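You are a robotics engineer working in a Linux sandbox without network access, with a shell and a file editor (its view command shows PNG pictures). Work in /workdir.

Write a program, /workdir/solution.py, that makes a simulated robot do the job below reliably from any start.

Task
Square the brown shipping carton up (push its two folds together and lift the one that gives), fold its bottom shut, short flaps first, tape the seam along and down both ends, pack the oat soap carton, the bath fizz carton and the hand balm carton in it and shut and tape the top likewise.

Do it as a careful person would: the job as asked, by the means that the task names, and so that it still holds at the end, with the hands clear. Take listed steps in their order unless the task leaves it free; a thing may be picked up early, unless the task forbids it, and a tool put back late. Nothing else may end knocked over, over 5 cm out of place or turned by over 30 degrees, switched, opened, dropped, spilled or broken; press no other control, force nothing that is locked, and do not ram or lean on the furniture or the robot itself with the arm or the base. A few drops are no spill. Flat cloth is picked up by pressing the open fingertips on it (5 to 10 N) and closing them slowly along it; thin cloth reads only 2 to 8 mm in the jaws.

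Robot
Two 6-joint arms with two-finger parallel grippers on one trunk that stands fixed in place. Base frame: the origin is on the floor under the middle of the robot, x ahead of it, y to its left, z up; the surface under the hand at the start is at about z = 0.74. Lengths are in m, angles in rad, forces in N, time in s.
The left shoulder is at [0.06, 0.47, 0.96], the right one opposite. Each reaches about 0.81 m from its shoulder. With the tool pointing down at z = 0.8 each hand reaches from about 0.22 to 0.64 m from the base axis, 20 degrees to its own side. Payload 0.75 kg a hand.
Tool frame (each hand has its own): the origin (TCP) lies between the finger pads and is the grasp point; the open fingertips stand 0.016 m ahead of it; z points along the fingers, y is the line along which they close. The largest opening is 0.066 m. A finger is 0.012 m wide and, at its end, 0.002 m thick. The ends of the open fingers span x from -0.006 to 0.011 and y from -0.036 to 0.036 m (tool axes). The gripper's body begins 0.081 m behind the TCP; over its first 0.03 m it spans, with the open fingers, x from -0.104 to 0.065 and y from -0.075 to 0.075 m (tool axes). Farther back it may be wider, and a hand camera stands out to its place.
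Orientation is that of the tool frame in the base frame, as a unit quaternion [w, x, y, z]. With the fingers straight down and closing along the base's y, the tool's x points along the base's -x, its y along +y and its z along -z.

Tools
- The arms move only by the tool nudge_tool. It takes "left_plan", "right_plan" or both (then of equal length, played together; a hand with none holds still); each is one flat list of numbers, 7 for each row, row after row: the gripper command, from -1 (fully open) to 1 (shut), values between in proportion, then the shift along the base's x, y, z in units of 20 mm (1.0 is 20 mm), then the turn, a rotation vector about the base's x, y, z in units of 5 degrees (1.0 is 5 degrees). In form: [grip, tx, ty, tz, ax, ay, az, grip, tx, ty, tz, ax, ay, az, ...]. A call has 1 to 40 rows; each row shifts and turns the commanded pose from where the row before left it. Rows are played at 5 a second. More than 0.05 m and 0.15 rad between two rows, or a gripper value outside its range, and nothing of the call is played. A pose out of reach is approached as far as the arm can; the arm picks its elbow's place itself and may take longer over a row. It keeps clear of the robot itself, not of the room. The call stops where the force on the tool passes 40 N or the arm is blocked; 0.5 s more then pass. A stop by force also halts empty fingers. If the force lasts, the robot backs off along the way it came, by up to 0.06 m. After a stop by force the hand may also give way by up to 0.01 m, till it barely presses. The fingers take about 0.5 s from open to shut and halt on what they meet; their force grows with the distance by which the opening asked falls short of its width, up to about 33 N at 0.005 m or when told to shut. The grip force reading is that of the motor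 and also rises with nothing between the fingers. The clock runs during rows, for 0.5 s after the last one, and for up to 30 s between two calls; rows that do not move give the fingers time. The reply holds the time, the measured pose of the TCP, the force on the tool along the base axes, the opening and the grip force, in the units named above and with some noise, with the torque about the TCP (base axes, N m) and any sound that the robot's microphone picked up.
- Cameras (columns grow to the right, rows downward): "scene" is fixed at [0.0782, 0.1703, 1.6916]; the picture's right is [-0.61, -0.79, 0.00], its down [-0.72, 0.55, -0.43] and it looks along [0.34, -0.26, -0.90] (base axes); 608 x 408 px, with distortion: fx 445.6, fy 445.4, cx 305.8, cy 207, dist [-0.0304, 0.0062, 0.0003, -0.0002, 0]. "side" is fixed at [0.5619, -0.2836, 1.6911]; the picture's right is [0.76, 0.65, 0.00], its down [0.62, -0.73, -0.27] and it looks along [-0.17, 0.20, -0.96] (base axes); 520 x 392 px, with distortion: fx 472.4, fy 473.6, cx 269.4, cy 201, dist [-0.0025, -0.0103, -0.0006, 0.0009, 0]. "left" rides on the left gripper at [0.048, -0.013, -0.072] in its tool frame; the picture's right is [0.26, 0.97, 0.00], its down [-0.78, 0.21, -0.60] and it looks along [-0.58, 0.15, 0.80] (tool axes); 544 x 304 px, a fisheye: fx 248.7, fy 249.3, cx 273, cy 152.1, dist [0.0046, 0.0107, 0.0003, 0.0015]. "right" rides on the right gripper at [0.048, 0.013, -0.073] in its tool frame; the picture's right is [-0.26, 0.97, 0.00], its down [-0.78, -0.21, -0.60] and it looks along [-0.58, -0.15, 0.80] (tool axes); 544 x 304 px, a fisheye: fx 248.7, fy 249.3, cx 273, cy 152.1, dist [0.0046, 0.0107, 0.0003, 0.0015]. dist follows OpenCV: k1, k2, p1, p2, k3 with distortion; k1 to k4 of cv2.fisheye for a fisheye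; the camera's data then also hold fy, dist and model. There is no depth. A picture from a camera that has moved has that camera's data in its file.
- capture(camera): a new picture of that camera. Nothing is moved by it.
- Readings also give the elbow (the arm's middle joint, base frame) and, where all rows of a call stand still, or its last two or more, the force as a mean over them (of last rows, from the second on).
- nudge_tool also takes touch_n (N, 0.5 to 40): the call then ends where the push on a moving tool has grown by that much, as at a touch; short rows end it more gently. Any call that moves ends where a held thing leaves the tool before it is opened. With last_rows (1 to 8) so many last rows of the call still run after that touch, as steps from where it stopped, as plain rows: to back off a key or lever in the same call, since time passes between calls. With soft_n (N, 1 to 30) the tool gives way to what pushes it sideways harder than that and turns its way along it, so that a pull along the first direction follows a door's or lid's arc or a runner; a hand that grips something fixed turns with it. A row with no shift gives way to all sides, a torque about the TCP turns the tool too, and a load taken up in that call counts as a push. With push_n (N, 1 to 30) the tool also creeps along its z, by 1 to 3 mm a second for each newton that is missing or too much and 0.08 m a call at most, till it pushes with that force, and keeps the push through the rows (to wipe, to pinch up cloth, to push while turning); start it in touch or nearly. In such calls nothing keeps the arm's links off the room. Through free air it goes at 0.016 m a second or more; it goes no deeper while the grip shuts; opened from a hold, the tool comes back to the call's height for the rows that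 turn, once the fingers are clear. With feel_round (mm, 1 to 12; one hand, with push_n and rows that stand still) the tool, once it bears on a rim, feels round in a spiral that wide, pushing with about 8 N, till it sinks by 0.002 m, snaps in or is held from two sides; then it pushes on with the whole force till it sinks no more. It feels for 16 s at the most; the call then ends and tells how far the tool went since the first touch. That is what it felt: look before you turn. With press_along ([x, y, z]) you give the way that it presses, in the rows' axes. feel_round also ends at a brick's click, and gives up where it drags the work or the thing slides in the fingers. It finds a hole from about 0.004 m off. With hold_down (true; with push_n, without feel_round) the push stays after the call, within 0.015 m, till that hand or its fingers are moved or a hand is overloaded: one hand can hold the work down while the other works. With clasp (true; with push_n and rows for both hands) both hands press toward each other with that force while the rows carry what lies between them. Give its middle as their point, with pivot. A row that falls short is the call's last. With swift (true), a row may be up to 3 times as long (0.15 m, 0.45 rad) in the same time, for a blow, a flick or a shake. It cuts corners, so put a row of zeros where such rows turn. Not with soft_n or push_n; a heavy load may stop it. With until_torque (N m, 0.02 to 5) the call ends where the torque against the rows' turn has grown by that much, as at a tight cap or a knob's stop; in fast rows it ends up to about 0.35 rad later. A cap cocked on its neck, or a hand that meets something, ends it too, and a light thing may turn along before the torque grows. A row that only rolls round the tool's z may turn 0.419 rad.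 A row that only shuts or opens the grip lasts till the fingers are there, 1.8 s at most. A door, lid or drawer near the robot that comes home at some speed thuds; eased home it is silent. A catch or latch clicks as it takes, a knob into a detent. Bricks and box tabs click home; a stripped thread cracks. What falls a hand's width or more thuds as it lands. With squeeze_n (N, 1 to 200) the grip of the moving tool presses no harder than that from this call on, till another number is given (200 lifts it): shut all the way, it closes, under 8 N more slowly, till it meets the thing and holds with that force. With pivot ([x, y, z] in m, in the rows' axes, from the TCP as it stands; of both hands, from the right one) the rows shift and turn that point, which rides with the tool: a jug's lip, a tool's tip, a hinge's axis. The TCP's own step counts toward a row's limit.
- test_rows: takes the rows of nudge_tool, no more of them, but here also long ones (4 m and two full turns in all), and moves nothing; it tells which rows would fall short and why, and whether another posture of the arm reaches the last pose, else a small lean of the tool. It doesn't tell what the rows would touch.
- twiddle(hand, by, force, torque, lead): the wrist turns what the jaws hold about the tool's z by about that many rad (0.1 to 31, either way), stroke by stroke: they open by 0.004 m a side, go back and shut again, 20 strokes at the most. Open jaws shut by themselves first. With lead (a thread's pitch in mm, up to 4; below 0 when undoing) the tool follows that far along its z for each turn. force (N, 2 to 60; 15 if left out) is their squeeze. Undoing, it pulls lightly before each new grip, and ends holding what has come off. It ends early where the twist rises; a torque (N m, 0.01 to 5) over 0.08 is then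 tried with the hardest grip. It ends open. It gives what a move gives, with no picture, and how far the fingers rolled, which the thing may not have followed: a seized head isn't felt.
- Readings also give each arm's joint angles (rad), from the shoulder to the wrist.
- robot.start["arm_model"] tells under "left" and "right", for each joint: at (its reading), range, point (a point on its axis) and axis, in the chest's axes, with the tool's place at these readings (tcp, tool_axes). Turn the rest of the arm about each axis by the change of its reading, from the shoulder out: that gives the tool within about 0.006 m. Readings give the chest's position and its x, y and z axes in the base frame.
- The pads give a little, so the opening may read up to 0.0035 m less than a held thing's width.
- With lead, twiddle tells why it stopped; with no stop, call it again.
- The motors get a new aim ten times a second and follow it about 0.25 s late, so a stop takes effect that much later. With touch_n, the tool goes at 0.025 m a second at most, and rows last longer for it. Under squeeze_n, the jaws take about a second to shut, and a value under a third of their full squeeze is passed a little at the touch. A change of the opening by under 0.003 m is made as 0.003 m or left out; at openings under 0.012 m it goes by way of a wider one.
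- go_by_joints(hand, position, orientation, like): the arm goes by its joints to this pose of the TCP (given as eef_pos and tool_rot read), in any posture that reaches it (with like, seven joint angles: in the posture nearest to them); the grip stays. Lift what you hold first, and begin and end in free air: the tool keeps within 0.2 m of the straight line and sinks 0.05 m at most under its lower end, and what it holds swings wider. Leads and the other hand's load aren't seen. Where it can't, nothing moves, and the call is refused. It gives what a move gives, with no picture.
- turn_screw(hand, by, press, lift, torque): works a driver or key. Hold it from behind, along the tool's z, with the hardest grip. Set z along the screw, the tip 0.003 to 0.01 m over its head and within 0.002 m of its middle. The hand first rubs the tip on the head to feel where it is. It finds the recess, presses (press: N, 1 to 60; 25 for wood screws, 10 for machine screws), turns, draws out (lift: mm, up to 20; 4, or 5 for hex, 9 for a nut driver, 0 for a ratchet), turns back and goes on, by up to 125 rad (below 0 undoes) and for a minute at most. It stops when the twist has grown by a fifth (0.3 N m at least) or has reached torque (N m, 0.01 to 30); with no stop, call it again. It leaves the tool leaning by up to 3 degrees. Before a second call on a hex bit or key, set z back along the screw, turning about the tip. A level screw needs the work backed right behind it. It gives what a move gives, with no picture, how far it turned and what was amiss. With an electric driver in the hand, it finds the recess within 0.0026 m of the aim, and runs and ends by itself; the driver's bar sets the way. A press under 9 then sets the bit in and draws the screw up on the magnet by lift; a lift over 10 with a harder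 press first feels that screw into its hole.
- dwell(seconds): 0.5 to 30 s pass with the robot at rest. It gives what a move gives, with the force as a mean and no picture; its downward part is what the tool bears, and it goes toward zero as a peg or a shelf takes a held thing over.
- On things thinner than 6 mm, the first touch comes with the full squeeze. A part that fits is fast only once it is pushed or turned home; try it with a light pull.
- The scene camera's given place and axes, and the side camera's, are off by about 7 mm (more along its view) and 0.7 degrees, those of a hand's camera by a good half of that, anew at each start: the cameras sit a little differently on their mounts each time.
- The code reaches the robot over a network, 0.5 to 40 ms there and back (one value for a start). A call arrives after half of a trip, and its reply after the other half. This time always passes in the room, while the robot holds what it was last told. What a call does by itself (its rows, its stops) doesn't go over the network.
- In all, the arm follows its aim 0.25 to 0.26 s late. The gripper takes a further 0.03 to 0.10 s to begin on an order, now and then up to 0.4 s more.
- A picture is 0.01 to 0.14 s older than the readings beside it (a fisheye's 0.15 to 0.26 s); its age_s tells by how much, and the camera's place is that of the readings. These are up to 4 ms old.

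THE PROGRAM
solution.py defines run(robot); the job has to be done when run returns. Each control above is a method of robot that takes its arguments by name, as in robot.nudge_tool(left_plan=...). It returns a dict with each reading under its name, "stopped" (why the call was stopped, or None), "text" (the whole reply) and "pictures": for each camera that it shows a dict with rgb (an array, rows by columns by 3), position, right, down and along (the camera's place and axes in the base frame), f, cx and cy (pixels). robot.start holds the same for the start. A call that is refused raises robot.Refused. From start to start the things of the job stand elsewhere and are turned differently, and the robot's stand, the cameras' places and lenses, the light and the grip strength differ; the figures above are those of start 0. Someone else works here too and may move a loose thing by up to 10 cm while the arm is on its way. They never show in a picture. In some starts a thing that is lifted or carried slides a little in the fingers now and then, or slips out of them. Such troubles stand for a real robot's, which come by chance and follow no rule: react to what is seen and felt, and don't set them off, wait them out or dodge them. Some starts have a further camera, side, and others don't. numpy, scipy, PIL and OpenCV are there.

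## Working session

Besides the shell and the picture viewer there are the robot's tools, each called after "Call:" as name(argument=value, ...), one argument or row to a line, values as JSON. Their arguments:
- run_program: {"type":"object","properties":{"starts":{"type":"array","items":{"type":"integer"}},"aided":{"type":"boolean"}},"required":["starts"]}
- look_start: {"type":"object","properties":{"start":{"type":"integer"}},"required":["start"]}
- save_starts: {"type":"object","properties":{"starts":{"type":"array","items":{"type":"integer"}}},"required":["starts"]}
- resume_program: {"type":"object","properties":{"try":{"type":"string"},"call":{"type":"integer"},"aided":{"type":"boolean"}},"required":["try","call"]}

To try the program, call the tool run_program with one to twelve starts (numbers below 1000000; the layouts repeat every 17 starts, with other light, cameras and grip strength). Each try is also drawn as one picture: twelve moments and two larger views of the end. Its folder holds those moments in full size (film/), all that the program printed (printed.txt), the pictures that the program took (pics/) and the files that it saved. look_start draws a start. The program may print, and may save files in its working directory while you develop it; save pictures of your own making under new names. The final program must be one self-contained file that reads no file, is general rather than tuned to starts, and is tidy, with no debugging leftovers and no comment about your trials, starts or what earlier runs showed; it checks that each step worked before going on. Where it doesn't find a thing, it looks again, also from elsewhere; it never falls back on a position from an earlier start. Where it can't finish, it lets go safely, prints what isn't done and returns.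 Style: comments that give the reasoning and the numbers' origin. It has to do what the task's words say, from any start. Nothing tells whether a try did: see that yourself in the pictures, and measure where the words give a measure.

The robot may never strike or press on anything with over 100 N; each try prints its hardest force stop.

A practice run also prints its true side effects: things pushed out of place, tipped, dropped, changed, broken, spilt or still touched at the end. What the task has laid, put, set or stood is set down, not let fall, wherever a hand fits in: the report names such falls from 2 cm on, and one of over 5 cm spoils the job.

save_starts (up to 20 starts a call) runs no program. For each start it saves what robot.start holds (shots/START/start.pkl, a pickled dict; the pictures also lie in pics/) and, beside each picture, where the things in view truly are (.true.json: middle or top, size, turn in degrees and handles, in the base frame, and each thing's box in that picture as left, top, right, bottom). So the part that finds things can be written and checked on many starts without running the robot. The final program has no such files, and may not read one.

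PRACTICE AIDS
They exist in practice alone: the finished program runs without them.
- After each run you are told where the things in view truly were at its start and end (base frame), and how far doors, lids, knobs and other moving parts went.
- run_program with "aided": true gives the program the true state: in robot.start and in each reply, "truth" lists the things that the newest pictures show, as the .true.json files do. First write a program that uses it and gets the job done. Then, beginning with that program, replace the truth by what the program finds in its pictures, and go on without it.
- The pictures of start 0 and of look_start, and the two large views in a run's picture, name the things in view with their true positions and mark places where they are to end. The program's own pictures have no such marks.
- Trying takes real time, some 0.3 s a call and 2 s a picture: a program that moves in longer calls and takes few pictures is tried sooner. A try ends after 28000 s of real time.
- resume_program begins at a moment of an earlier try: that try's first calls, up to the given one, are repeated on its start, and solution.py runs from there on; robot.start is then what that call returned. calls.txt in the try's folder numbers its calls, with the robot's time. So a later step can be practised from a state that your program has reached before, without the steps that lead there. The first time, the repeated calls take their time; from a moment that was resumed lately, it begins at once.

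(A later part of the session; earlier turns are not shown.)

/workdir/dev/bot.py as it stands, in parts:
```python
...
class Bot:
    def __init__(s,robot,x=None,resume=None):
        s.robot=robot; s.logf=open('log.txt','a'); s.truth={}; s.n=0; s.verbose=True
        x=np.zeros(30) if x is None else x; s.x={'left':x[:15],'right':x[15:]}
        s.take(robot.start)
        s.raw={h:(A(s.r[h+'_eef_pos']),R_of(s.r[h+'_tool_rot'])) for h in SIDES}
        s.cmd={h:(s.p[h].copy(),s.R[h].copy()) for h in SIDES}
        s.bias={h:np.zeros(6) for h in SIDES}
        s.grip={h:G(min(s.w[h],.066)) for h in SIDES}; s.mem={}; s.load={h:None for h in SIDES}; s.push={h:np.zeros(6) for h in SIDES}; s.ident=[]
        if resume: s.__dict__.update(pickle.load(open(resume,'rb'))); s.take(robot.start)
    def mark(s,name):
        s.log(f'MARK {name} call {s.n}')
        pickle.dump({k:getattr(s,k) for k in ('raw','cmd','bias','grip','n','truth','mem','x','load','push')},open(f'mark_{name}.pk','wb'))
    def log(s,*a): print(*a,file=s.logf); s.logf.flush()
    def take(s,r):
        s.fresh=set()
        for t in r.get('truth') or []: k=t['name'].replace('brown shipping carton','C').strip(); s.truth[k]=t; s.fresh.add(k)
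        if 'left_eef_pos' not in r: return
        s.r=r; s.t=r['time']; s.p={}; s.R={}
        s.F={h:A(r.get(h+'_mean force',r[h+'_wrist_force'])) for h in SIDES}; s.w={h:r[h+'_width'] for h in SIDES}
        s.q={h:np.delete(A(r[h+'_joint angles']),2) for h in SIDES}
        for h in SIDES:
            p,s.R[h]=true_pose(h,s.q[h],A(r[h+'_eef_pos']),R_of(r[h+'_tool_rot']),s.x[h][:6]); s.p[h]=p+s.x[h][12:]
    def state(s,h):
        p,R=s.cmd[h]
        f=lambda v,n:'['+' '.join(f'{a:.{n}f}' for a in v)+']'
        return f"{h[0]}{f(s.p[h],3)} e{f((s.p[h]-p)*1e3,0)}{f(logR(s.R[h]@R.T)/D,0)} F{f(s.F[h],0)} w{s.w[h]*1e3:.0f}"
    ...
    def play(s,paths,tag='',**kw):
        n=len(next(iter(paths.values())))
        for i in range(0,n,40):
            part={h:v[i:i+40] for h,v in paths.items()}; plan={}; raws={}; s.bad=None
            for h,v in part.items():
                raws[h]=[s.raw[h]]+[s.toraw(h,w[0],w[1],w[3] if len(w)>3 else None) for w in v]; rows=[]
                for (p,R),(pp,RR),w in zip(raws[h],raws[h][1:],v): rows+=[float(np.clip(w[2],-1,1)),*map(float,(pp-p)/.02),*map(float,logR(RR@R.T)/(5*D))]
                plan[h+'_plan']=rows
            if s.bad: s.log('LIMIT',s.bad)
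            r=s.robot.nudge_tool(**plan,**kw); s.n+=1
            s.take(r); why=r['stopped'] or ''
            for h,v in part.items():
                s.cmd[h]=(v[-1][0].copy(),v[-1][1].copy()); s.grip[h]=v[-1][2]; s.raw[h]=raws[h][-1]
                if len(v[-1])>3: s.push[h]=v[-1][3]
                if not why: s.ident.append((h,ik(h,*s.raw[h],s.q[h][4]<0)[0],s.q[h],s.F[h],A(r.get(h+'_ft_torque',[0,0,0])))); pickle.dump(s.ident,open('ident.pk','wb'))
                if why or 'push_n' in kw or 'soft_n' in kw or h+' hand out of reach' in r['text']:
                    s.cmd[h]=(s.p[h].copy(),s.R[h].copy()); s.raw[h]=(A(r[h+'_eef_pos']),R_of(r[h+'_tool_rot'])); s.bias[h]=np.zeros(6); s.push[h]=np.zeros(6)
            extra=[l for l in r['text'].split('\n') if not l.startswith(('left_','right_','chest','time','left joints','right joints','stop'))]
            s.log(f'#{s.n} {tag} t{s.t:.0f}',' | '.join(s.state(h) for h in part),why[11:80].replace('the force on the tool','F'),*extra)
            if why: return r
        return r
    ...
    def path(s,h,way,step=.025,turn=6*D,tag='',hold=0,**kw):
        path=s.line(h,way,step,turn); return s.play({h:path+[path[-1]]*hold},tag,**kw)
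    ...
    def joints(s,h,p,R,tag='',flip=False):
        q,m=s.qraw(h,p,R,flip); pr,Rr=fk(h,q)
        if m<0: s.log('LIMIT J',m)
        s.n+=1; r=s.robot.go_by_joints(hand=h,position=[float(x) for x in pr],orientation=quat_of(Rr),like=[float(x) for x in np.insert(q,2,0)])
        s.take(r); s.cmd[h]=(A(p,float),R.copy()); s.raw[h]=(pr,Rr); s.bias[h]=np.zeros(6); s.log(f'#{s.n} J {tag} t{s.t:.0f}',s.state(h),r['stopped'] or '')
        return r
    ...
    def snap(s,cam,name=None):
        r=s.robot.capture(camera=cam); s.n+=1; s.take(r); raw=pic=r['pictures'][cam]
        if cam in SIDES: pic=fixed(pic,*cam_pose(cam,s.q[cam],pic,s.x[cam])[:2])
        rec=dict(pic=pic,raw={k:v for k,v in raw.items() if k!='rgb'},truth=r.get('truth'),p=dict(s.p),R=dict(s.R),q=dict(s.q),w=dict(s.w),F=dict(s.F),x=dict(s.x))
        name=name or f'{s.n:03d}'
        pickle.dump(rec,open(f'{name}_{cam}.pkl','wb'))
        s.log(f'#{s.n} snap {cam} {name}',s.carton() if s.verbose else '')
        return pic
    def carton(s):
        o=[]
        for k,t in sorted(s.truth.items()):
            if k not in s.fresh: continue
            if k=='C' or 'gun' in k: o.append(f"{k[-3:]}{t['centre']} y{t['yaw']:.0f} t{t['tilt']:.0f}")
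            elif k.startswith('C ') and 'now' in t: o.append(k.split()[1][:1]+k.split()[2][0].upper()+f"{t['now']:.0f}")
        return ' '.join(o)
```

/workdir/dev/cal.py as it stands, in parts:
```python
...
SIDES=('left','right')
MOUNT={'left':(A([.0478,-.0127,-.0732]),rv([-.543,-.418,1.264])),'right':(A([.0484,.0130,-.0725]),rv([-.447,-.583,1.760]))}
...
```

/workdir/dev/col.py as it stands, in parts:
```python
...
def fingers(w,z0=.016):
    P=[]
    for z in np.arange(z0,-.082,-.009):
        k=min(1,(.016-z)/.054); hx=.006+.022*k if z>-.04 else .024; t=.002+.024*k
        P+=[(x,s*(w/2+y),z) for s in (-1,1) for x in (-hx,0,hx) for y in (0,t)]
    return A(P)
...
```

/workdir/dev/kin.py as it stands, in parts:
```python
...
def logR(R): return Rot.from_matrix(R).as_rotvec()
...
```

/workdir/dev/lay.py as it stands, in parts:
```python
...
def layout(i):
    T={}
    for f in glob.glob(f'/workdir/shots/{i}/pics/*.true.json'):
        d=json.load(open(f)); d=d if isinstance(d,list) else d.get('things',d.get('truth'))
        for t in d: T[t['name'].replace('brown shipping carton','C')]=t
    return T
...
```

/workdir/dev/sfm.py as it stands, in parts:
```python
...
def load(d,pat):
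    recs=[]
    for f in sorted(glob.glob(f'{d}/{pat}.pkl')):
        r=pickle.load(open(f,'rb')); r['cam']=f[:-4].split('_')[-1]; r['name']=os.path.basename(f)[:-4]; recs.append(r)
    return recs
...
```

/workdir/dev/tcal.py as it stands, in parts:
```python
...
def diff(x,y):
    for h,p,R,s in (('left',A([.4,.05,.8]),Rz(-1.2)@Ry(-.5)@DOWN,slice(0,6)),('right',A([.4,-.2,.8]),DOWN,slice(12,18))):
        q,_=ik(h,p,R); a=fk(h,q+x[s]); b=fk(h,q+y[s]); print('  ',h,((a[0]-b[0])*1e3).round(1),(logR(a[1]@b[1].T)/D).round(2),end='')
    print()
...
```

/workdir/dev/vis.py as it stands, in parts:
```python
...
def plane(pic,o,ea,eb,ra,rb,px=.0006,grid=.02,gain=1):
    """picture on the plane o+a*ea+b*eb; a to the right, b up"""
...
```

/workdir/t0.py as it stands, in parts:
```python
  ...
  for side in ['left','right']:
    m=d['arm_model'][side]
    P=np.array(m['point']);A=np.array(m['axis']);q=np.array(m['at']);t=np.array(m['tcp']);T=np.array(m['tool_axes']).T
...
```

```bash
cd /workdir/dev && python3 - <<'E'
from bot import *
import glob
for h in SIDES:
    L=[]
    for f in sorted(glob.glob(f'../runs/005_start8/k*_{h}.pkl')):
        r=pickle.load(open(f,'rb')); pic=r['pic']; R=r['R'][h]; p=r['p'][h]; pf,Rf=fk(h,r['q'][h])
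        M=np.column_stack([pic['right'],pic['down'],pic['along']])
        L.append(np.r_[R.T@(pic['position']-p),pic['position']-p-R@MOUNT[h][0],p-pf,pic['position']-pf-Rf@MOUNT[h][0],logR(R@Rf.T),logR(M@MOUNT[h][1].T@Rf.T)])
    L=A(L)*1e3; print(h,'tool-frame | base-frame | eef-fk | cam-fk | Reef | Rcam\n',L.mean(0).round(1),'\n',L.std(0).round(2))
E
grep -h -A1 -E 'held thing|touch|blocked' ../runs/0[0-4]*/log.txt | head -8 | cut -c1-330; sed -n 1,40p ../runs/011_start8/solution.py
```

```text
left tool-frame | base-frame | eef-fk | cam-fk | Reef | Rcam
 [ 49.4 -12.7 -73.9  -1.5   0.9   0.2   0.1   0.1   0.3  -1.5   0.9   0.5  -0.8  -0.2   0.9  -0.4  -0.3  -0.4] 
 [0.34 0.48 0.19 0.26 0.37 0.24 0.25 0.28 0.36 0.22 0.3  0.32 1.13 1.29 1.45 1.2  1.04 0.97]
right tool-frame | base-frame | eef-fk | cam-fk | Reef | Rcam
 [ 48.6  12.4 -72.7  -0.2  -0.7  -0.1   0.   -0.1   0.2  -0.2  -0.7   0.1   0.2  -0.2  -1.    0.8   0.1  -1.6] 
 [0.32 0.25 0.22 0.15 0.21 0.2  0.28 0.26 0.3  0.28 0.25 0.26 1.27 1.22 1.22 0.93 0.94 1.16]
#34  t34 r[0.472 -0.306 0.879] e[0 0 0][0 0 0] F[1 0 -0] w59 row 5 (right hand): the arm was blocked (hand on something outside); 
#35 snap scene e80 C[0.407, -0.062, 0.778] y-75 t19 bB0 bT0 bW178 fB0 fT0 lB0 lT0 lW2 rB-0 rT-0 rW2
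--
#24  t33 r[0.469 -0.327 0.770] e[0 0 0][0 0 0] F[4 -21 -0] w59 row 3 (right hand): the arm was blocked (hand on something outside); 
#25 snap left c25 C[0.406, -0.067, 0.742] y-77 t0 bB0 bT0 bW178 fB-0 fT0 lB0 lT0 lW2 rB-0 rT-0 rW2
--
MARK touch call 30
#31  t52 r[0.485 -0.226 0.950] e[4 -3 3][-0 -0 0] F[4 0 3] w22 
import sys; sys.path.insert(0,'/workdir/dev')
from bot import *
def run(robot):
    b=Bot(robot,None,'/workdir/runs/008_start8/mark_fold.pk')
    o,yaw=b.mem['o'],b.mem['yaw']; eu=Rz(yaw)@X; ev=Rz(yaw)@Y
    P=lambda u,v,z:o+u*eu+v*ev+z*Z
    U=lambda h:(Rz(-yaw)@(b.p[h]+.016*b.R[h][:,2]-o)*1e3).round(1)
    RL=tilt(yaw,35*D,-90*D); RR=tilt(yaw+np.pi,22*D,90*D)
    L=lambda u,z:(tip(P(u,0,z),RL),RL,1); Rr=lambda u,z,R=RR:(tip(P(u,0,z),R),R,1)
    b.go('left',*L(-.112,-.0005),step=.003,hold=2); b.log(U('left'))
    z=.009
    b.go('right',*Rr(.268,z),step=.005,hold=2); b.trim('right',tol=.0006); b.log(U('right'))
    b.go('right',*Rr(.245,z),step=.004,hold=2)
    b.go('right',*Rr(.20,z+.001),step=.004,hold=2)
    b.go('right',*Rr(.20,z+.03),step=.004,hold=2); b.log(U('left'),U('right'))
    def arc(th,pre,r=.15):
        t=th*D; R=tilt(yaw+np.pi,(22+min(th,90)*.3)*D,90*D)
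        return Rr(.10+r*np.cos(t)+.004-pre,.0035+r*np.sin(t)+.005,R)
    for th,pre in ((20,.03),(30,.015),(45,.005),(60,0)):
        b.go('right',*arc(th,pre),step=.006,hold=1); b.log(U('left'),U('right')); b.snap('scene',f'a{th}')
    for th in (75,90):
        b.go('right',*arc(th,0,.14),step=.006,hold=1); b.log(U('left'),U('right')); b.snap('scene',f'a{th}')
    b.snap('left','sq'); b.snap('right','sq')
    b.mark('sq')
    b.go('right',*arc(60,-.01,.14),step=.006,hold=1); b.snap('scene','r1')
    b.go('right',*arc(30,-.03,.16),step=.006,hold=1); b.snap('scene','r2'); b.dwell(10); b.snap('scene','r3')
```

```bash
mkdir -p /workdir/src && cd /workdir/src && cat > 10_geometry.py <<'E'
import itertools
from dataclasses import dataclass, field, replace

import cv2
import numpy as np
from scipy.spatial import cKDTree
from scipy.spatial.transform import Rotation

# ======================================================================================
# Geometry. Lengths are in metres, angles in radians, forces in newtons.
# ======================================================================================

DEG = np.pi / 180
X, Y, Z = np.eye(3)
TABLE = 0.74  # the calibration is shifted so that the table top lies exactly here


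class Trouble(Exception):
    """A step did not work; the text says what was seen or felt."""


def vec(*numbers):
    return np.array(numbers, float)


def length(v):
    return np.linalg.norm(v, axis=-1)


def unit(v):
    return v / length(v)[..., None]


def wrapped(angle, period=2 * np.pi):
    return (angle + period / 2) % period - period / 2


def turned(rotation_vector):
    return Rotation.from_rotvec(rotation_vector).as_matrix()


def turn_of(R):
    return Rotation.from_matrix(R).as_rotvec()


def Rx(angle):
    return turned(np.multiply.outer(angle, X))


def Ry(angle):
    return turned(np.multiply.outer(angle, Y))


def Rz(angle):
    return turned(np.multiply.outer(angle, Z))


def axes_from(z, x):
    """Axes with the given z, and x as near to the given one as can be."""
    z = unit(z)
    x = unit(x - z * (x @ z))
    return np.column_stack([x, np.cross(z, x), z])


DOWN = axes_from(-Z, -X)


def slanted(heading, slant, spin=0.0):
    """Tool axes for fingers that slant from straight down toward `heading` (degrees).

    Without spin the fingers close along a level line; at 90 degrees, in the upright plane.
    """
    return Rz(heading * DEG) @ Ry(-slant * DEG) @ DOWN @ Rz(spin * DEG)


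@dataclass(frozen=True)
class Frame:
    """A place and three axes. Called with local coordinates, it gives the point."""

    p: np.ndarray
    R: np.ndarray

    def __call__(self, *local):
        return self.p + self.R @ local

    def __matmul__(self, other):
        return Frame(self(*other.p), self.R @ other.R)

    def inverse(self):
        return Frame(-self.R.T @ self.p, self.R.T)

    def local(self, points):
        return (points - self.p) @ self.R

    def world(self, points):
        return points @ self.R.T + self.p

    @property
    def yaw(self):
        return np.arctan2(self.R[1, 0], self.R[0, 0])


def on_table(x, y, yaw, height=0.0):
    return Frame(vec(x, y, TABLE + height), Rz(yaw))


BASE = Frame(np.zeros(3), np.eye(3))


class Block:
    """A cuboid between two corners that are given in a frame."""

    def __init__(self, low, high, frame=BASE):
        self.half = np.subtract(high, low) / 2
        self.frame = Frame(frame(*(low + self.half)), frame.R)

    def distance(self, points):
        """From each point to the surface; below zero inside."""
        d = np.abs(self.frame.local(points)) - self.half
        return length(np.maximum(d, 0)) + np.minimum(d.max(-1), 0)

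    def skin(self, spacing=0.016):
        """Points all over the surface."""
        ticks = [np.linspace(-1, 1, int(2 * h / spacing) + 2) for h in self.half]
        grid = np.array(list(itertools.product(*ticks)))
        return self.frame.world(grid[np.abs(grid).max(1) == 1] * self.half)


def clearance(points, blocks):
    """The least distance of the points from the blocks; exact only under 0.05 m."""
    low, high = points.min(0), points.max(0)
    middle, radius = (low + high) / 2, length(high - low) / 2
    near = [b for b in blocks if b.distance(middle) < radius + 0.05]
    return min([0.05] + [b.distance(points).min() for b in near])
E
cat > 20_arm.py <<'E'
# ======================================================================================
# The arms
# ======================================================================================

# Link lengths and joint ranges are those of robot.start["arm_model"]. The reading's third
# joint is fixed at zero and left out. All poses in this program are of the fingertips.
UPPER_ARM = vec(0.0595, 0, 0.3)
FOREARM, WRIST_TO_TIP, TCP_TO_TIP = 0.3, 0.216, 0.016
CRANK = np.arctan2(UPPER_ARM[0], UPPER_ARM[2])
LOWEST = vec(-3.054, -1.815, CRANK + 10 * DEG, -3.054, -1.833, -3.054)  # elbow never straight
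HIGHEST = vec(3.054, 1.222, 3.107, 3.054, 2.199, 3.054)
WIDEST = 0.066

# The joints act as springs with dry friction. STIFFNESS (N m per rad) is the force reading
# over the joints' lag; DRAG is the lag that is left after a move in free air.
STIFFNESS = vec(68, 220, 260, 54, 86, 13)
DRAG = vec(0.2, 0.5, 0.4, 0.1, 0.2, 0.1) * DEG

# The right gripper, measured in pictures, in mm from the fingertips along the tool's axes.
# The left one is its mirror image.
GRIPPER = np.vstack([Block(vec(*low) / 1000, vec(*high) / 1000).skin() for low, high in (
    ((-35, -75, -118), (30, 75, -97)),     # finger rail
    ((30, 0, -114), (65, 28, -78)),        # hand camera
    ((-42, -25, -151), (20, 25, -116)),    # motor
    ((-122, -28, -154), (-40, 28, -114)),  # bracket with a second, larger camera
    ((-30, -36, -231), (30, 36, -151)))])  # wrist
# One finger: a chisel of 12 x 2 mm that swells to 56 x 26 mm over its first 54 mm.
FINGER = np.array([(side * (0.006 + 0.022 * swell), back * (0.002 + 0.024 * swell), -depth)
                   for depth in np.arange(0, 0.098, 0.009)
                   for swell in [min(1, depth / 0.054)]
                   for side in (-1, 0, 1) for back in (0, 1)])
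SLEEVE = 0.028 * Rz(np.arange(8) * np.pi / 4) @ X  # a ring round the forearm

# Where the hand cameras nominally sit, in the same axes (from the cameras' own data).
MOUNT = {"left": Frame(vec(0.048, -0.013, -0.089), turned([-0.544, -0.419, 1.264])),
         "right": Frame(vec(0.048, 0.013, -0.089), turned([-0.448, -0.583, 1.760]))}


@dataclass(frozen=True)
class Aim:
    """What a hand is to do: fingertip place, tool axes, opening, and a force to exert."""

    tip: np.ndarray
    R: np.ndarray
    gap: float = 0.0
    push: np.ndarray = field(default_factory=lambda: np.zeros(3))

    def but(self, **changes):
        return replace(self, **changes)

    def shifted(self, step):
        return replace(self, tip=self.tip + step)

    def toward(self, other, part):
        return Aim(self.tip + part * (other.tip - self.tip),
                   turned(part * turn_of(other.R @ self.R.T)) @ self.R,
                   self.gap + part * (other.gap - self.gap),
                   self.push + part * (other.push - self.push))

    def within(self, frame):
        """This aim was given in `frame`; the same in the base frame."""
        return Aim(frame(*self.tip), frame.R @ self.R, self.gap, frame.R @ self.push)


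class Arm:
    """One arm: its kinematics, its calibration, its last readings and its last order."""

    def __init__(self, name):
        self.name = name
        self.side = 1 if name == "right" else -1  # also the end of the carton that it works at
        self.shoulder = vec(0.06, -0.47 * self.side, 0.96)
        # Six joint offsets, the camera's shift and turn on its mount, the base's shift.
        self.errors = np.zeros(15)
        self.sag = np.zeros(6)      # how far each joint rests off its order, friction apart
        self.slack = np.zeros(6)    # -1 to 1: which way each joint's friction last resisted
        self.bias = np.zeros(6)     # correction of place and turn, found by `Rig.trim`
        self.contact = np.zeros(3)  # where an aim's force acts, in the tool's axes
        self.load = None            # (middle in the tool's axes, weight) of a held thing
        self.held = None            # points on a held thing, in the tool's axes
        self.aim = self.wanted = self.ordered = None
        self.angles = self.residue = self.force = self.gap = None

    # ---- kinematics

    def links(self, q, nominal=False):
        """Fingertip frame, then a point on each joint's axis and that axis."""
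        shoulder = self.shoulder if nominal else self.shoulder + self.errors[12:]
        upper = Rz(self.side * q[0]) @ Ry(q[1])
        fore = upper @ Ry(q[2])
        rolled = fore @ Rz(self.side * q[3])
        R = rolled @ Ry(q[4]) @ Rz(self.side * q[5])
        elbow = shoulder + upper @ UPPER_ARM
        wrist = elbow + FOREARM * fore[:, 2]
        points = np.array([shoulder, shoulder, elbow, elbow, wrist, wrist])
        axes = np.array([self.side * Z, upper[:, 1], upper[:, 1], self.side * fore[:, 2],
                         rolled[:, 1], self.side * R[:, 2]])
        return Frame(wrist + WRIST_TO_TIP * R[:, 2], R), points, axes

    def jacobian(self, q, point):
        _, points, axes = self.links(q)
        return np.vstack([np.cross(axes, point - points).T, axes.T])

    def solve(self, tip, R, bend=1):
        """Joint angles for one pose or many. `bend` is the sign of the wrist's bend."""
        x, y, z = np.moveaxis(tip - WRIST_TO_TIP * R[..., 2] - self.shoulder - self.errors[12:], -1, 0)
        upper, out = length(UPPER_ARM), np.hypot(x, y)
        cosine = (out ** 2 + z ** 2 - upper ** 2 - FOREARM ** 2) / (2 * upper * FOREARM)
        elbow = np.arccos(np.clip(cosine, -1, 1))
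        waist = np.arctan2(y, x)
        lift = np.arctan2(out, z) - np.arctan2(FOREARM * np.sin(elbow), upper + FOREARM * np.cos(elbow))
        M = Ry(-lift - elbow) @ Rz(-waist) @ R
        return np.stack([self.side * waist, lift - CRANK, elbow + CRANK,
                         self.side * np.arctan2(bend * M[..., 1, 2], bend * M[..., 0, 2]),
                         bend * np.arccos(np.clip(M[..., 2, 2], -1, 1)),
                         self.side * np.arctan2(bend * M[..., 2, 1], -bend * M[..., 2, 0])], -1)

    def room(self, q):
        """The least angle left to a joint's end, or to a straight wrist (which is singular)."""
        read = q - self.errors[:6]
        return min(np.min(read - LOWEST), np.min(HIGHEST - read), np.min(np.abs(read[..., 4])))

    def room_along(self, aims, bend):
        """The same along a path; a joint that jumps has passed its end between two aims."""
        q = self.solve(np.array([a.tip for a in aims]), np.array([a.R for a in aims]), bend)
        return -1 if (np.abs(np.diff(q, axis=0)) > np.pi / 2).any() else self.room(q)

    def shape(self, q, gap, bare=0.0):
        """Points on forearm, gripper and what it holds, without the fingers' first `bare` m."""
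        hand, (_, _, elbow, _, wrist, _), axes = self.links(q)
        finger = FINGER[FINGER[:, 2] <= -bare] + gap / 2 * Y
        own = [GRIPPER * (1, self.side, 1), finger, finger * (1, -1, 1)]
        if self.held is not None:
            own.append(self.held)
        ring = SLEEVE @ axes_from(axes[3], axes[2]).T
        forearm = np.linspace(elbow, wrist, 12)[:, None] + ring
        return np.vstack([hand.world(np.vstack(own)), forearm.reshape(-1, 3)])

    # ---- readings

    def take(self, reply):
        self.angles = np.delete(reply[self.name + "_joint angles"], 2)
        tcp = self.links(self.angles, nominal=True)[0](0, 0, -TCP_TO_TIP)
        self.residue = reply[self.name + "_eef_pos"] - tcp  # the place is read more finely
        self.force = np.array(reply[self.name + "_wrist_force"])
        self.gap = reply[self.name + "_width"]

    @property
    def q(self):
        return self.angles + self.errors[:6]

    @property
    def frame(self):
        hand = self.links(self.q)[0]
        return Frame(hand.p + self.residue, hand.R)

    @property
    def tip(self):
        return self.frame.p

    @property
    def bend(self):
        return 1 if self.wanted[4] >= 0 else -1

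    def accept_pose(self):
        """After a stop, the robot's order is the pose that the arm has reached."""
        self.aim = Aim(self.tip, self.frame.R, self.aim.gap if self.aim else min(self.gap, WIDEST))
        self.wanted, self.ordered = self.q, self.links(self.angles, nominal=True)[0]
        self.bias, self.slack = np.zeros(6), np.zeros(6)

    # ---- orders

    def order(self, aim, bend=None):
        """The joint angles and the pose to ask for, so that the true hand does `aim`."""
        tip, R = aim.tip + self.bias[:3], turned(self.bias[3:]) @ aim.R
        q = min((self.solve(tip, R, b) for b in ([bend] if bend else [1, -1])),
                key=lambda option: np.abs(option - self.wanted).sum())
        # A force comes from winding the joints' springs up by its torque.
        forces = [(self.contact, aim.push)]
        if self.load:
            forces.append((self.load[0], self.load[1] * Z))
        q = q + sum(force @ self.jacobian(q, tip + R @ point)[:3] for point, force in forces) / STIFFNESS
        # Friction changes sides within the first quarter of a degree of a joint's move.
        self.slack = np.clip(self.slack + (q - self.wanted) / (0.25 * DEG), -1, 1)
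        self.aim, self.wanted = aim, q
        angles = q - self.errors[:6] - self.sag + self.slack * DRAG
        self.ordered = self.links(angles, nominal=True)[0]
        return angles, self.ordered


def tcp_of(frame):
    return frame(0, 0, -TCP_TO_TIP)


class Rig:
    """Both arms, and the blocks that they have to keep clear of."""

    def __init__(self, robot):
        self.robot = robot
        self.left, self.right = self.arms = Arm("left"), Arm("right")
        self.sounds = ""
        self.random = np.random.default_rng(0)
        # The robot's platform stands 0.1 m higher than the table, up to x = 0.183.
        self.things = {"table": [Block((0, -1, 0.5), (1.2, 1, TABLE))],
                       "platform": [Block((-0.25, -0.65, 0.5), (0.186, 0.65, 0.842))]}
        for arm in self.arms:
            arm.take(robot.start)
            arm.accept_pose()

    def blocks(self, *without):
        return [b for name, blocks in self.things.items() if name not in without for b in blocks]

    def other(self, arm):
        return self.left if arm is self.right else self.right

    def call(self, control, **arguments):
        try:
            reply = getattr(self.robot, control)(**arguments)
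        except self.robot.Refused as why:
            for arm in self.arms:
                arm.accept_pose()
            raise Trouble(f"the robot refused a move: {why}") from None
        if "left_eef_pos" in reply:
            for arm in self.arms:
                arm.take(reply)
        self.sounds += "".join(line for line in reply["text"].split("\n") if "heard" in line)
        return reply

    def move(self, ways, step=0.02, turn=5 * DEG, rest=1, stops=(), **options):
        """Lead one hand or both through aims, {arm: aim or list of aims}, in straight lines.

        A row takes 0.2 s, so `step` and `turn` set the speed. Returns why the robot stopped,
        if that is among the expected `stops`; any other stop is trouble.
        """
        ways = {arm: [arm.aim] + (way if isinstance(way, list) else [way]) for arm, way in ways.items()}
        rows = []
        for legs in zip(*(zip(way, way[1:]) for way in ways.values())):
            count = 1 + int(max(max(length(b.tip - a.tip) / step, length(turn_of(b.R @ a.R.T)) / turn,
                                    length(b.push - a.push) / 3) for a, b in legs) - 1e-6)
            rows += [[a.toward(b, (k + 1) / count) for a, b in legs] for k in range(count)]
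        rows += rows[-1:] * rest
        while rows:
            plans = {arm: [] for arm in ways}
            while rows and max(map(len, plans.values())) < 7 * 34:  # at most 40 rows a call
                self.add_row(plans, rows.pop(0))
            reply = self.call("nudge_tool", **{a.name + "_plan": p for a, p in plans.items()}, **options)
            for arm in ways:
                if reply["stopped"] or f"{arm.name} hand out of reach" in reply["text"]:
                    arm.accept_pose()
            if reply["stopped"]:
                if any(expected in reply["stopped"] for expected in stops):
                    return reply["stopped"]
                raise Trouble(reply["stopped"])
        return None

    @staticmethod
    def add_row(plans, aims):
        """One row for each hand, in nudge_tool's units; cut up if it is longer than allowed."""
        steps = []
        for arm, aim in zip(plans, aims):
            before = arm.ordered
            after = arm.order(aim)[1]
            steps.append((tcp_of(after) - tcp_of(before), turn_of(after.R @ before.R.T)))
        count = 1 + int(max(max(length(shift) / 0.045, length(turn) / 0.14) for shift, turn in steps))
        for plan, aim, (shift, turn) in zip(plans.values(), aims, steps):
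            grip = np.clip(1 - 2 * aim.gap / WIDEST, -1, 1)
            plan += [float(n) for n in (grip, *shift / count / 0.02, *turn / count / (5 * DEG))] * count

    def trim(self, *arms, tries=2, within=0.0015, only=None):
        """Correct the orders by what the hands still miss; along one direction if `only`."""
        for _ in range(tries):
            todo = []
            for arm in arms:
                miss = np.r_[arm.aim.tip - arm.tip, turn_of(arm.aim.R @ arm.frame.R.T)]
                if only is not None:
                    miss = np.r_[only * (miss[:3] @ only), 0, 0, 0]
                if length(miss[:3]) > within or length(miss[3:]) > 1 * DEG:
                    arm.bias = arm.bias + miss
                    todo.append(arm)
            if not todo:
                return
            self.move({arm: arm.aim for arm in todo}, rest=2)

    def grip(self, arm, gap, **options):
        self.move({arm: arm.aim.but(gap=gap)}, rest=2, stops=("held thing",), **options)

    # ---- moves through free air

    def travel(self, arm, aim, bend=None):
        """Take a hand to an aim by its joints, round whatever is in the way."""
        if abs(aim.gap - arm.aim.gap) > 0.002 and arm.held is None:
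            self.move({arm: arm.aim.but(gap=aim.gap)}, rest=0)
        bends = [bend] if bend else sorted((1, -1), key=lambda b: b != arm.bend)
        goals = [q for q in (arm.solve(aim.tip, aim.R, b) for b in bends) if arm.room(q) > 0]
        if not goals:
            raise Trouble(f"the {arm.name} hand cannot reach {aim.tip.round(2)}")
        route = self.route(arm, goals[0], aim.gap)
        arm.bias = np.zeros(6)
        for start, end in zip(route, route[1:]):
            # Short legs keep go_by_joints on the line in joint space that was checked.
            legs = 1 + int(np.max(np.abs(end - start) / vec(45, 45, 45, 100, 70, 200) / DEG))
            for q in np.linspace(start, end, legs + 1)[1:]:
                hand = arm.links(q)[0]
                angles, ordered = arm.order(Aim(hand.p, hand.R, aim.gap), 1 if q[4] >= 0 else -1)
                reply = self.call("go_by_joints", hand=arm.name, position=tcp_of(ordered).tolist(),
                                  orientation=np.roll(Rotation.from_matrix(ordered.R).as_quat(), 1).tolist(),
                                  like=np.insert(angles, 2, 0).tolist())
                if reply["stopped"]:
                    arm.accept_pose()
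                    raise Trouble(reply["stopped"])

    def route(self, arm, goal, gap):
        """Joint angles from here to `goal`: straight if that is free, else over random stations."""
        blocks, other = self.blocks(), self.other(arm)
        neighbour = cKDTree(other.shape(other.q, other.gap))

        def free(q):
            points = arm.shape(q, gap)
            return min(clearance(points, blocks), neighbour.query(points, distance_upper_bound=0.05)[0].min())

        start = arm.solve(arm.aim.tip, arm.aim.R, arm.bend)
        ends = [(q, free(q) - 0.003) for q in (start, goal)]

        def passable(a, b):
            # 25 mm of room, but less near an end that has less itself.
            line = np.linspace(a, b, 3 + int(np.abs(b - a) @ vec(0.5, 0.5, 0.4, 0.2, 0.2, 0.12) / 0.025))
            return all(free(q) >= min([0.025] + [room + 0.03 * np.abs(q - end).max() for end, room in ends])
                       for q in self.random.permutation(line))

        def station(near, scatter):
            hand = arm.links(near)[0]
            q = arm.solve(hand.p + self.random.uniform(0.03, 0.2) * Z, hand.R, 1 if near[4] >= 0 else -1)
            return q + scatter * self.random.normal(size=6) * vec(0.3, 0.2, 0.2, 0.4, 0.3, 0.4)

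        if passable(start, goal):
            return [start, goal]
        trees = [[start]], [[goal]]
        for attempt in range(600):
            grown, facing = trees[attempt % 2], trees[1 - attempt % 2]
            branch = grown[self.random.integers(len(grown))]
            q = station(branch[-1], min(1.5, attempt / 40))
            if len(branch) < 4 and arm.room(q) > 3 * DEG and passable(branch[-1], q):
                grown.append(branch + [q])
                for match in sorted(facing, key=len)[:8]:
                    if passable(q, match[-1]):
                        return (branch + [q] + match[::-1])[::1 if attempt % 2 == 0 else -1]
        raise Trouble(f"no free way for the {arm.name} hand")

    def park(self, *arms):
        """High up and out at the side, where a hand is in nobody's way."""
        for arm in arms:
            self.travel(arm, Aim(vec(0.3, -0.45 * arm.side, 1.03), DOWN, arm.aim.gap), bend=1)
E
cat > 30_camera.py <<'E'
# ======================================================================================
# The hand cameras and their calibration
# ======================================================================================

class View:
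    """A picture from a hand's camera, with the readings that tell where it was taken."""

    def __init__(self, rig, arm, rest=2):
        rig.move({arm: arm.aim}, rest=rest)  # the picture is up to 0.26 s older than the readings
        picture = rig.call("capture", camera=arm.name)["pictures"][arm.name]
        self.arm, self.rgb, self.dist = arm, picture["rgb"], picture["dist"]
        self.focal, self.centre = vec(picture["f"], picture["fy"]), vec(picture["cx"], picture["cy"])
        self.angles, self.residue, self.gap = arm.angles, arm.residue, arm.gap
        self.place()

    def place(self):
        errors = self.arm.errors
        hand, mount = self.arm.links(self.angles + errors[:6])[0], MOUNT[self.arm.name]
        self.hand = Frame(hand.p + self.residue, hand.R)
        self.eye = self.hand @ Frame(mount.p + errors[6:9], turned(errors[9:12]) @ mount.R)

    def spread(self, angle):
        """The fisheye's distortion factor at an angle off its axis."""
        return 1 + sum(k * angle ** (2 * n + 2) for n, k in enumerate(self.dist))

    def pixels(self, points):
        local = self.eye.local(points)
        out = length(local[..., :2]) + 1e-12
        angle = np.arctan2(out, local[..., 2])
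        return local[..., :2] * (angle * self.spread(angle) / out)[..., None] * self.focal + self.centre

    def bearings(self, pixels):
        """Unit rays in the camera's own axes."""
        flat = (pixels - self.centre) / self.focal
        angle = out = length(flat) + 1e-12
        for _ in range(6):
            angle = out / self.spread(angle)
        return np.concatenate([flat * (np.sin(angle) / out)[..., None], np.cos(angle)[..., None]], -1)


def looking(arm, eye, target, roll=0.0):
    """The aim that puts a hand's camera at `eye` with `target` in view above the fingers."""
    mount = MOUNT[arm.name]
    sight = mount.R @ vec(0, -np.sin(14 * DEG), np.cos(14 * DEG))
    R = axes_from(target - eye, Rz(roll * DEG) @ -X - Z / 2) @ axes_from(sight, X).T
    return Aim(eye - R @ mount.p, R, WIDEST)


def features(views):
    """SIFT features of one camera's views, except on the fingers, which are dark in them all."""
    lit = np.percentile([v.rgb.max(-1) for v in views], 80, axis=0) > 95
    mask = cv2.erode(lit.astype(np.uint8), np.ones((9, 9), np.uint8))
    sift = cv2.SIFT_create(1500, contrastThreshold=0.015, enable_precise_upscale=True)
    found = []
    for view in views:
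        points, looks = sift.detectAndCompute(cv2.cvtColor(view.rgb, cv2.COLOR_RGB2GRAY), mask)
        if len(points) > 10:
            found.append((view, view.bearings(np.array([p.pt for p in points])),
                          np.sqrt(looks / looks.sum(1, keepdims=True))))
    return found


def matches(first, second, gate, ratio):
    """Bearings of features that look alike and whose rays pass within `gate` rad of each other."""
    (a, bearings_a, looks_a), (b, bearings_b, looks_b) = first, second
    rays_a, rays_b, base = bearings_a @ a.eye.R.T, bearings_b @ b.eye.R.T, unit(b.eye.p - a.eye.p)
    normals = unit(np.cross(base, rays_a))
    meet = ((np.abs(normals @ rays_b.T) < gate) & (np.cross(normals, base) @ rays_b.T > 0)
            & ((rays_a @ base)[:, None] > rays_b @ base - gate))
    unlike = np.sqrt(np.maximum(2 - 2 * np.where(meet, looks_a @ looks_b.T, 0), 0))
    rows = np.arange(len(unlike))
    best, second_best = np.argpartition(unlike, 1, axis=1)[:, :2].T
    good = ((unlike[rows, best] < np.minimum(0.42, ratio * unlike[rows, second_best]))
            & (unlike.argmin(0)[best] == rows))
    return bearings_a[good], bearings_b[best[good]]


def calibrate(rig, views):
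    """Find both arms' errors from the rule that two rays to one feature must meet.

    The readings are off by degrees at the wrist, which is centimetres at the fingertips, but
    mostly as constant offsets of the joints. Returns the features' places.
    """
    found = [f for arm in rig.arms for f in features([v for v in views if v.arm is arm])]
    # How large the errors are expected to be, after the robot's description.
    prior = np.tile(np.repeat([1.2 * DEG, 3 * DEG, 0.0025, 0.3 * DEG, 0.004], 3), 2)

    def leverage(view):
        """How the camera's place and turn change with each of the 30 errors."""
        own = np.hstack([view.arm.jacobian(view.angles + view.arm.errors[:6], view.eye.p),
                         np.kron(np.eye(2), view.hand.R), np.eye(6, 3)])
        return np.hstack([own * (view.arm is arm) for arm in rig.arms])

    # Each round matches anew within a narrower gate, and tolerates ever smaller misses (rad).
    for gate, ratio, tolerances in ((0.2, 0.72, np.geomspace(0.06, 0.004, 10)),
                                    (0.02, 0.75, np.geomspace(0.008, 0.003, 4)),
                                    (0.008, 0.8, np.geomspace(0.003, 0.002, 4))):
        pairs = [(a[0], b[0], *matches(a, b, gate, ratio)) for a, b in itertools.combinations(found, 2)
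                 if length(a[0].eye.p - b[0].eye.p) > 0.03]
        pairs = [pair for pair in pairs if len(pair[2]) >= 5]
        if len(pairs) < len(views):
            raise Trouble("too few features to calibrate the arms")
        for tolerance in tolerances:
            errors = np.concatenate([arm.errors for arm in rig.arms])
            normal, slope, places = np.diag(prior ** -2), errors / prior ** 2, []
            levers = {view: leverage(view) for view in views}
            for first, second, a, b in pairs:
                a, b, base = a @ first.eye.R.T, b @ second.eye.R.T, second.eye.p - first.eye.p
                na, nb, ab = np.cross(base, a), np.cross(base, b), np.cross(a, b)
                size = np.hypot(length(na), length(nb))[:, None]
                miss = (ab @ base)[:, None] / size
                by_base = ab - miss * (np.cross(a, na) + np.cross(b, nb)) / size
                by_a = np.cross(a, -nb - miss * np.cross(na, base) / size)
                by_b = np.cross(b, na - miss * np.cross(nb, base) / size)
                J = (np.hstack([-by_base, by_a]) @ levers[first] + np.hstack([by_base, by_b]) @ levers[second]) / size
                weighted = J / (1 + (miss / tolerance) ** 2) ** 2 / (3 * tolerance) ** 2
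                normal, slope = normal + weighted.T @ J, slope + weighted.T @ miss[:, 0]
                sure = (np.abs(miss[:, 0]) < tolerance) & (length(ab) > 0.15)
                places.append((first.eye.p + a * ((nb * ab).sum(1) / length(ab) ** 2)[:, None])[sure])
            rig.left.errors, rig.right.errors = np.split(errors - np.linalg.solve(normal, slope), 2)
            for view in views:
                view.place()
    return np.vstack(places)


# Camera place, spot looked at on the table, and roll in degrees. The set swings every joint
# widely, as the calibration needs, and stays 0.16 m above the table. It shows the goods
# (left), the carton (middle) and the tape gun (right) from at least three sides each.
SURVEY = {
    "left": ((0.21, 0.34, 1.16, 0.43, 0.19, 70), (0.28, 0.39, 0.98, 0.47, -0.16, 80),
             (0.45, 0.40, 0.99, 0.49, -0.06, 30), (0.25, 0.31, 0.96, 0.51, -0.20, -70),
             (0.32, 0.11, 0.98, 0.46, -0.22, -70), (0.35, 0.07, 1.03, 0.51, -0.16, -70),
             (0.39, -0.04, 1.11, 0.45, -0.21, 80), (0.38, 0.03, 1.11, 0.41, 0.13, 60),
             (0.30, 0.18, 1.16, 0.46, 0.16, -70)),
    "right": ((0.35, -0.04, 1.01, 0.47, -0.07, 10), (0.35, -0.15, 1.03, 0.49, -0.13, 80),
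              (0.41, -0.11, 1.09, 0.45, -0.50, -80), (0.36, -0.30, 1.16, 0.40, -0.53, -80),
              (0.22, -0.28, 1.03, 0.50, -0.14, -80), (0.21, -0.35, 0.99, 0.52, -0.12, -80),
              (0.21, -0.53, 0.96, 0.55, -0.20, 80), (0.23, -0.60, 0.99, 0.49, -0.05, -30),
              (0.39, -0.61, 1.17, 0.43, -0.49, -80))}


def survey(rig, scatter=0.0):
    """Look round with each hand in turn; `scatter` varies the places for a second round."""
    views = []
    for arm in rig.right, rig.left:
        rig.park(rig.other(arm))
        lags = []
        for *eye, x, y, roll in SURVEY[arm.name]:
            eye = eye + scatter * rig.random.uniform((-1, -1, 0), (0, 1, 1))
            rig.travel(arm, looking(arm, eye, vec(x, y, TABLE), roll), bend=1)
            views.append(View(rig, arm))
            lags.append(arm.q - arm.wanted)
        arm.sag = arm.sag + np.median(lags, axis=0)
    return views
E
cd /workdir && cat > build.py <<'E'
#!/usr/bin/env python3
"""build.py final -> solution.py = src/*.py ; build.py -> only dev/prog.py"""
import glob,sys
s='\n\n\n'.join(open(f).read().strip('\n') for f in sorted(glob.glob('/workdir/src/*.py')))+'\n'
open('/workdir/dev/prog.py','w').write(s)
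if sys.argv[1:]==['final']: open('/workdir/solution.py','w').write(s)
E
chmod +x build.py; cat > dev/hooks.py <<'E'
"""dev only: logging, saved views, marks"""
import prog,pickle,time,os,traceback,sys
from prog import *
np.set_printoptions(precision=4,suppress=True,linewidth=200)
S=dict(n=0,truth={},fresh=set(),t=0,views=0)
LOG=open('log.txt','a')
def log(*a): print(*a,file=LOG); LOG.flush()
def f(v,n=0): return '['+' '.join(f'{a:.{n}f}' for a in np.atleast_1d(v))+']'
def state(a): return f"{a.name[0]}{f(a.tip,3)} e{f((a.tip-a.aim.tip)*1e3)}{f(turn_of(a.frame.R@a.aim.R.T)/DEG)} F{f(a.force)} w{a.gap*1e3:.0f}"
def who():
    fr=sys._getframe(2)
    while fr.f_code.co_name in('move','call','travel','trim','grip','park','__init__','<lambda>','<genexpr>','<listcomp>') and fr.f_back: fr=fr.f_back
    return f'{fr.f_code.co_name}:{fr.f_lineno}'
def carton():
    o=[]
    for k,t in sorted(S['truth'].items()):
        if k not in S['fresh']: continue
        if k=='C': o.append(f"C{t['centre']} y{t['yaw']:.0f} t{t['tilt']:.0f}")
        elif k.startswith('C ') and 'now' in t: o.append(k.split()[1][:1]+k.split()[2][0].upper()+f"{t['now']:.0f}")
    return ' '.join(o)
_call=Rig.call
def call(s,control,**k):
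    w=who()
    try: r=_call(s,control,**k)
    except Trouble as e: log('REFUSED',w,e); raise
    S['n']+=1; S['t']=r.get('time',S['t']); S['fresh']=set()
    for t in r.get('truth') or []: n=t['name'].replace('brown shipping carton','C').strip(); S['truth'][n]=t; S['fresh'].add(n)
    arms=[a for a in s.arms if a.name+'_plan' in k or k.get('hand')==a.name]
    extra=[l for l in r['text'].split('\n') if not l.startswith(('left_','right_','chest','time','left joints','right joints','stop'))] if control!='capture' else [carton()]
    log(f"#{S['n']} {control[:2]} {w} t{S['t']:.0f}",' | '.join(state(a) for a in arms),r.get('stopped') or '',*extra)
    return r
Rig.call=call
Rig.__getstate__=lambda s:{k:v for k,v in s.__dict__.items() if k!='robot'}
_init=View.__init__
def init(s,rig,arm,*a,**k):
    _init(s,rig,arm,*a,**k); s.truth={n:S['truth'][n] for n in S['fresh']}; s.n=S['n']; s.lag=(arm.q-arm.wanted,arm.slack.copy())
    pickle.dump(s,open(f"v{S['n']:04d}_{arm.name}.pkl",'wb'))
View.__init__=init
def peek(rig,cam='scene'):
    r=rig.call('capture',camera=cam); cv2.imwrite(f"s{S['n']:04d}.png",r['pictures'][cam]['rgb'][...,::-1])
def mark(name,obj): log(f"MARK {name} call {S['n']}"); pickle.dump((obj,S),open(f'mark_{name}.pk','wb'))
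def unmark(path):
    obj,s=pickle.load(open(path,'rb')); S.update(s); return obj
E
./build.py && cat > solution.py <<'E'
import sys; sys.path.insert(0,'/workdir/dev')
from hooks import *
def run(robot):
    rig=Rig(robot)
    rig.things['unknown']=[Block((.15,-.8,.7),(1,.6,.86)),Block((.55,-.6,.7),(1,.2,1.01))]
    rig.park(*rig.arms)
    views=survey(rig); t=time.time(); P=calibrate(rig,views); log('cal',time.time()-t,len(P))
    mark('survey',(rig,views,P))
E
cat > dev/sim.py <<'E'
"""a robot that does just what it is told (for dry runs)"""
from prog import *
class Sim:
    class Refused(Exception): pass
    def __init__(s,rig=None):
        s.arms=[Arm('left'),Arm('right')]; s.gap={}
        for i,a in enumerate(s.arms):
            a.angles=rig.arms[i].angles.copy() if rig else a.solve(vec(.33,-.15*a.side,1.),DOWN); a.ordered=rig.arms[i].ordered if rig else a.links(a.angles)[0]; a.gap=rig.arms[i].gap if rig else .066
        s.start=s.reply()
    def reply(s):
        r={'time':0,'stopped':None,'text':''}
        for a in s.arms: r.update({a.name+'_eef_pos':tcp_of(a.links(a.angles)[0]),a.name+'_wrist_force':[0,0,0],a.name+'_width':a.gap,a.name+'_joint angles':np.insert(a.angles,2,0)})
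        return r
    def nudge_tool(s,**k):
        for a in s.arms:
            rows=np.reshape(k.get(a.name+'_plan',[]),(-1,7)); assert len(rows)<=40
            for row in rows:
                assert length(row[1:4])*.02<.05 and length(row[4:])*5*DEG<.15,row
                R=turned(row[4:]*5*DEG)@a.ordered.R; a.ordered=Frame(tcp_of(a.ordered)+row[1:4]*.02+.016*R[:,2],R); a.gap=(1-row[0])*.033
                a.angles=min((a.solve(a.ordered.p,R,b) for b in (1,-1)),key=lambda q:np.abs(q-a.angles).sum())
        return s.reply()
    def dwell(s,**k): return s.reply()
    def go_by_joints(s,hand,position,orientation,like):
        a=s.arms[hand=='right']; a.angles=np.delete(like,2); a.ordered=a.links(a.angles)[0]; return s.reply()
    def capture(s,camera): return dict(s.reply(),pictures={camera:dict(rgb=np.zeros((304,544,3),np.uint8),f=249,fy=249,cx=273,cy=152,dist=[0]*4)})
E
mkdir -p /tmp/dry && cd /tmp/dry && rm -f * && python3 - <<'E'
import sys; sys.path.insert(0,'/workdir/dev')
from hooks import *; from sim import Sim
rig=Rig(Sim()); rig.things['unknown']=[Block((.15,-.8,.7),(1,.6,.86)),Block((.55,-.6,.7),(1,.2,1.01))]
t=time.time(); rig.park(*rig.arms); survey(rig); print(time.time()-t,S['n'])
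E
grep -c ' go ' log.txt; head -12 log.txt
```

```text
0.5770480632781982 67
31
#1 go <module>:4 t0 l[0.352 0.320 1.029] e[-2 2 1][0 0 0] F[0 0 0] w66  
#2 go <module>:4 t0 l[0.297 0.451 1.030] e[-3 1 -0][0 0 0] F[0 0 0] w66  
#3 go <module>:4 t0 r[0.352 -0.320 1.029] e[-2 -2 1][-0 0 -0] F[0 0 0] w66  
#4 go <module>:4 t0 r[0.297 -0.451 1.030] e[-3 -1 -0][-0 0 -0] F[0 0 0] w66  
#5 go survey:635 t0 l[0.297 0.451 1.030] e[-3 1 -0][0 0 0] F[0 0 0] w66  
#6 go survey:639 t0 r[0.421 -0.280 1.018] e[1 2 -1][-0 0 0] F[0 0 0] w66  
#7 go survey:639 t0 r[0.400 -0.051 0.920] e[-1 1 -3][-0 0 0] F[0 0 0] w66  
#8 nu init:36 t0 r[0.400 -0.051 0.920] e[-1 1 -3][-0 0 0] F[0 0 0] w66  
#9 ca init:36 t0   
#10 go survey:639 t0 r[0.399 -0.134 0.945] e[-1 0 2][0 -0 0] F[0 0 0] w66  
#11 nu init:36 t0 r[0.399 -0.134 0.945] e[-1 0 2][0 -0 0] F[0 0 0] w66  
#12 ca init:36 t0   
```

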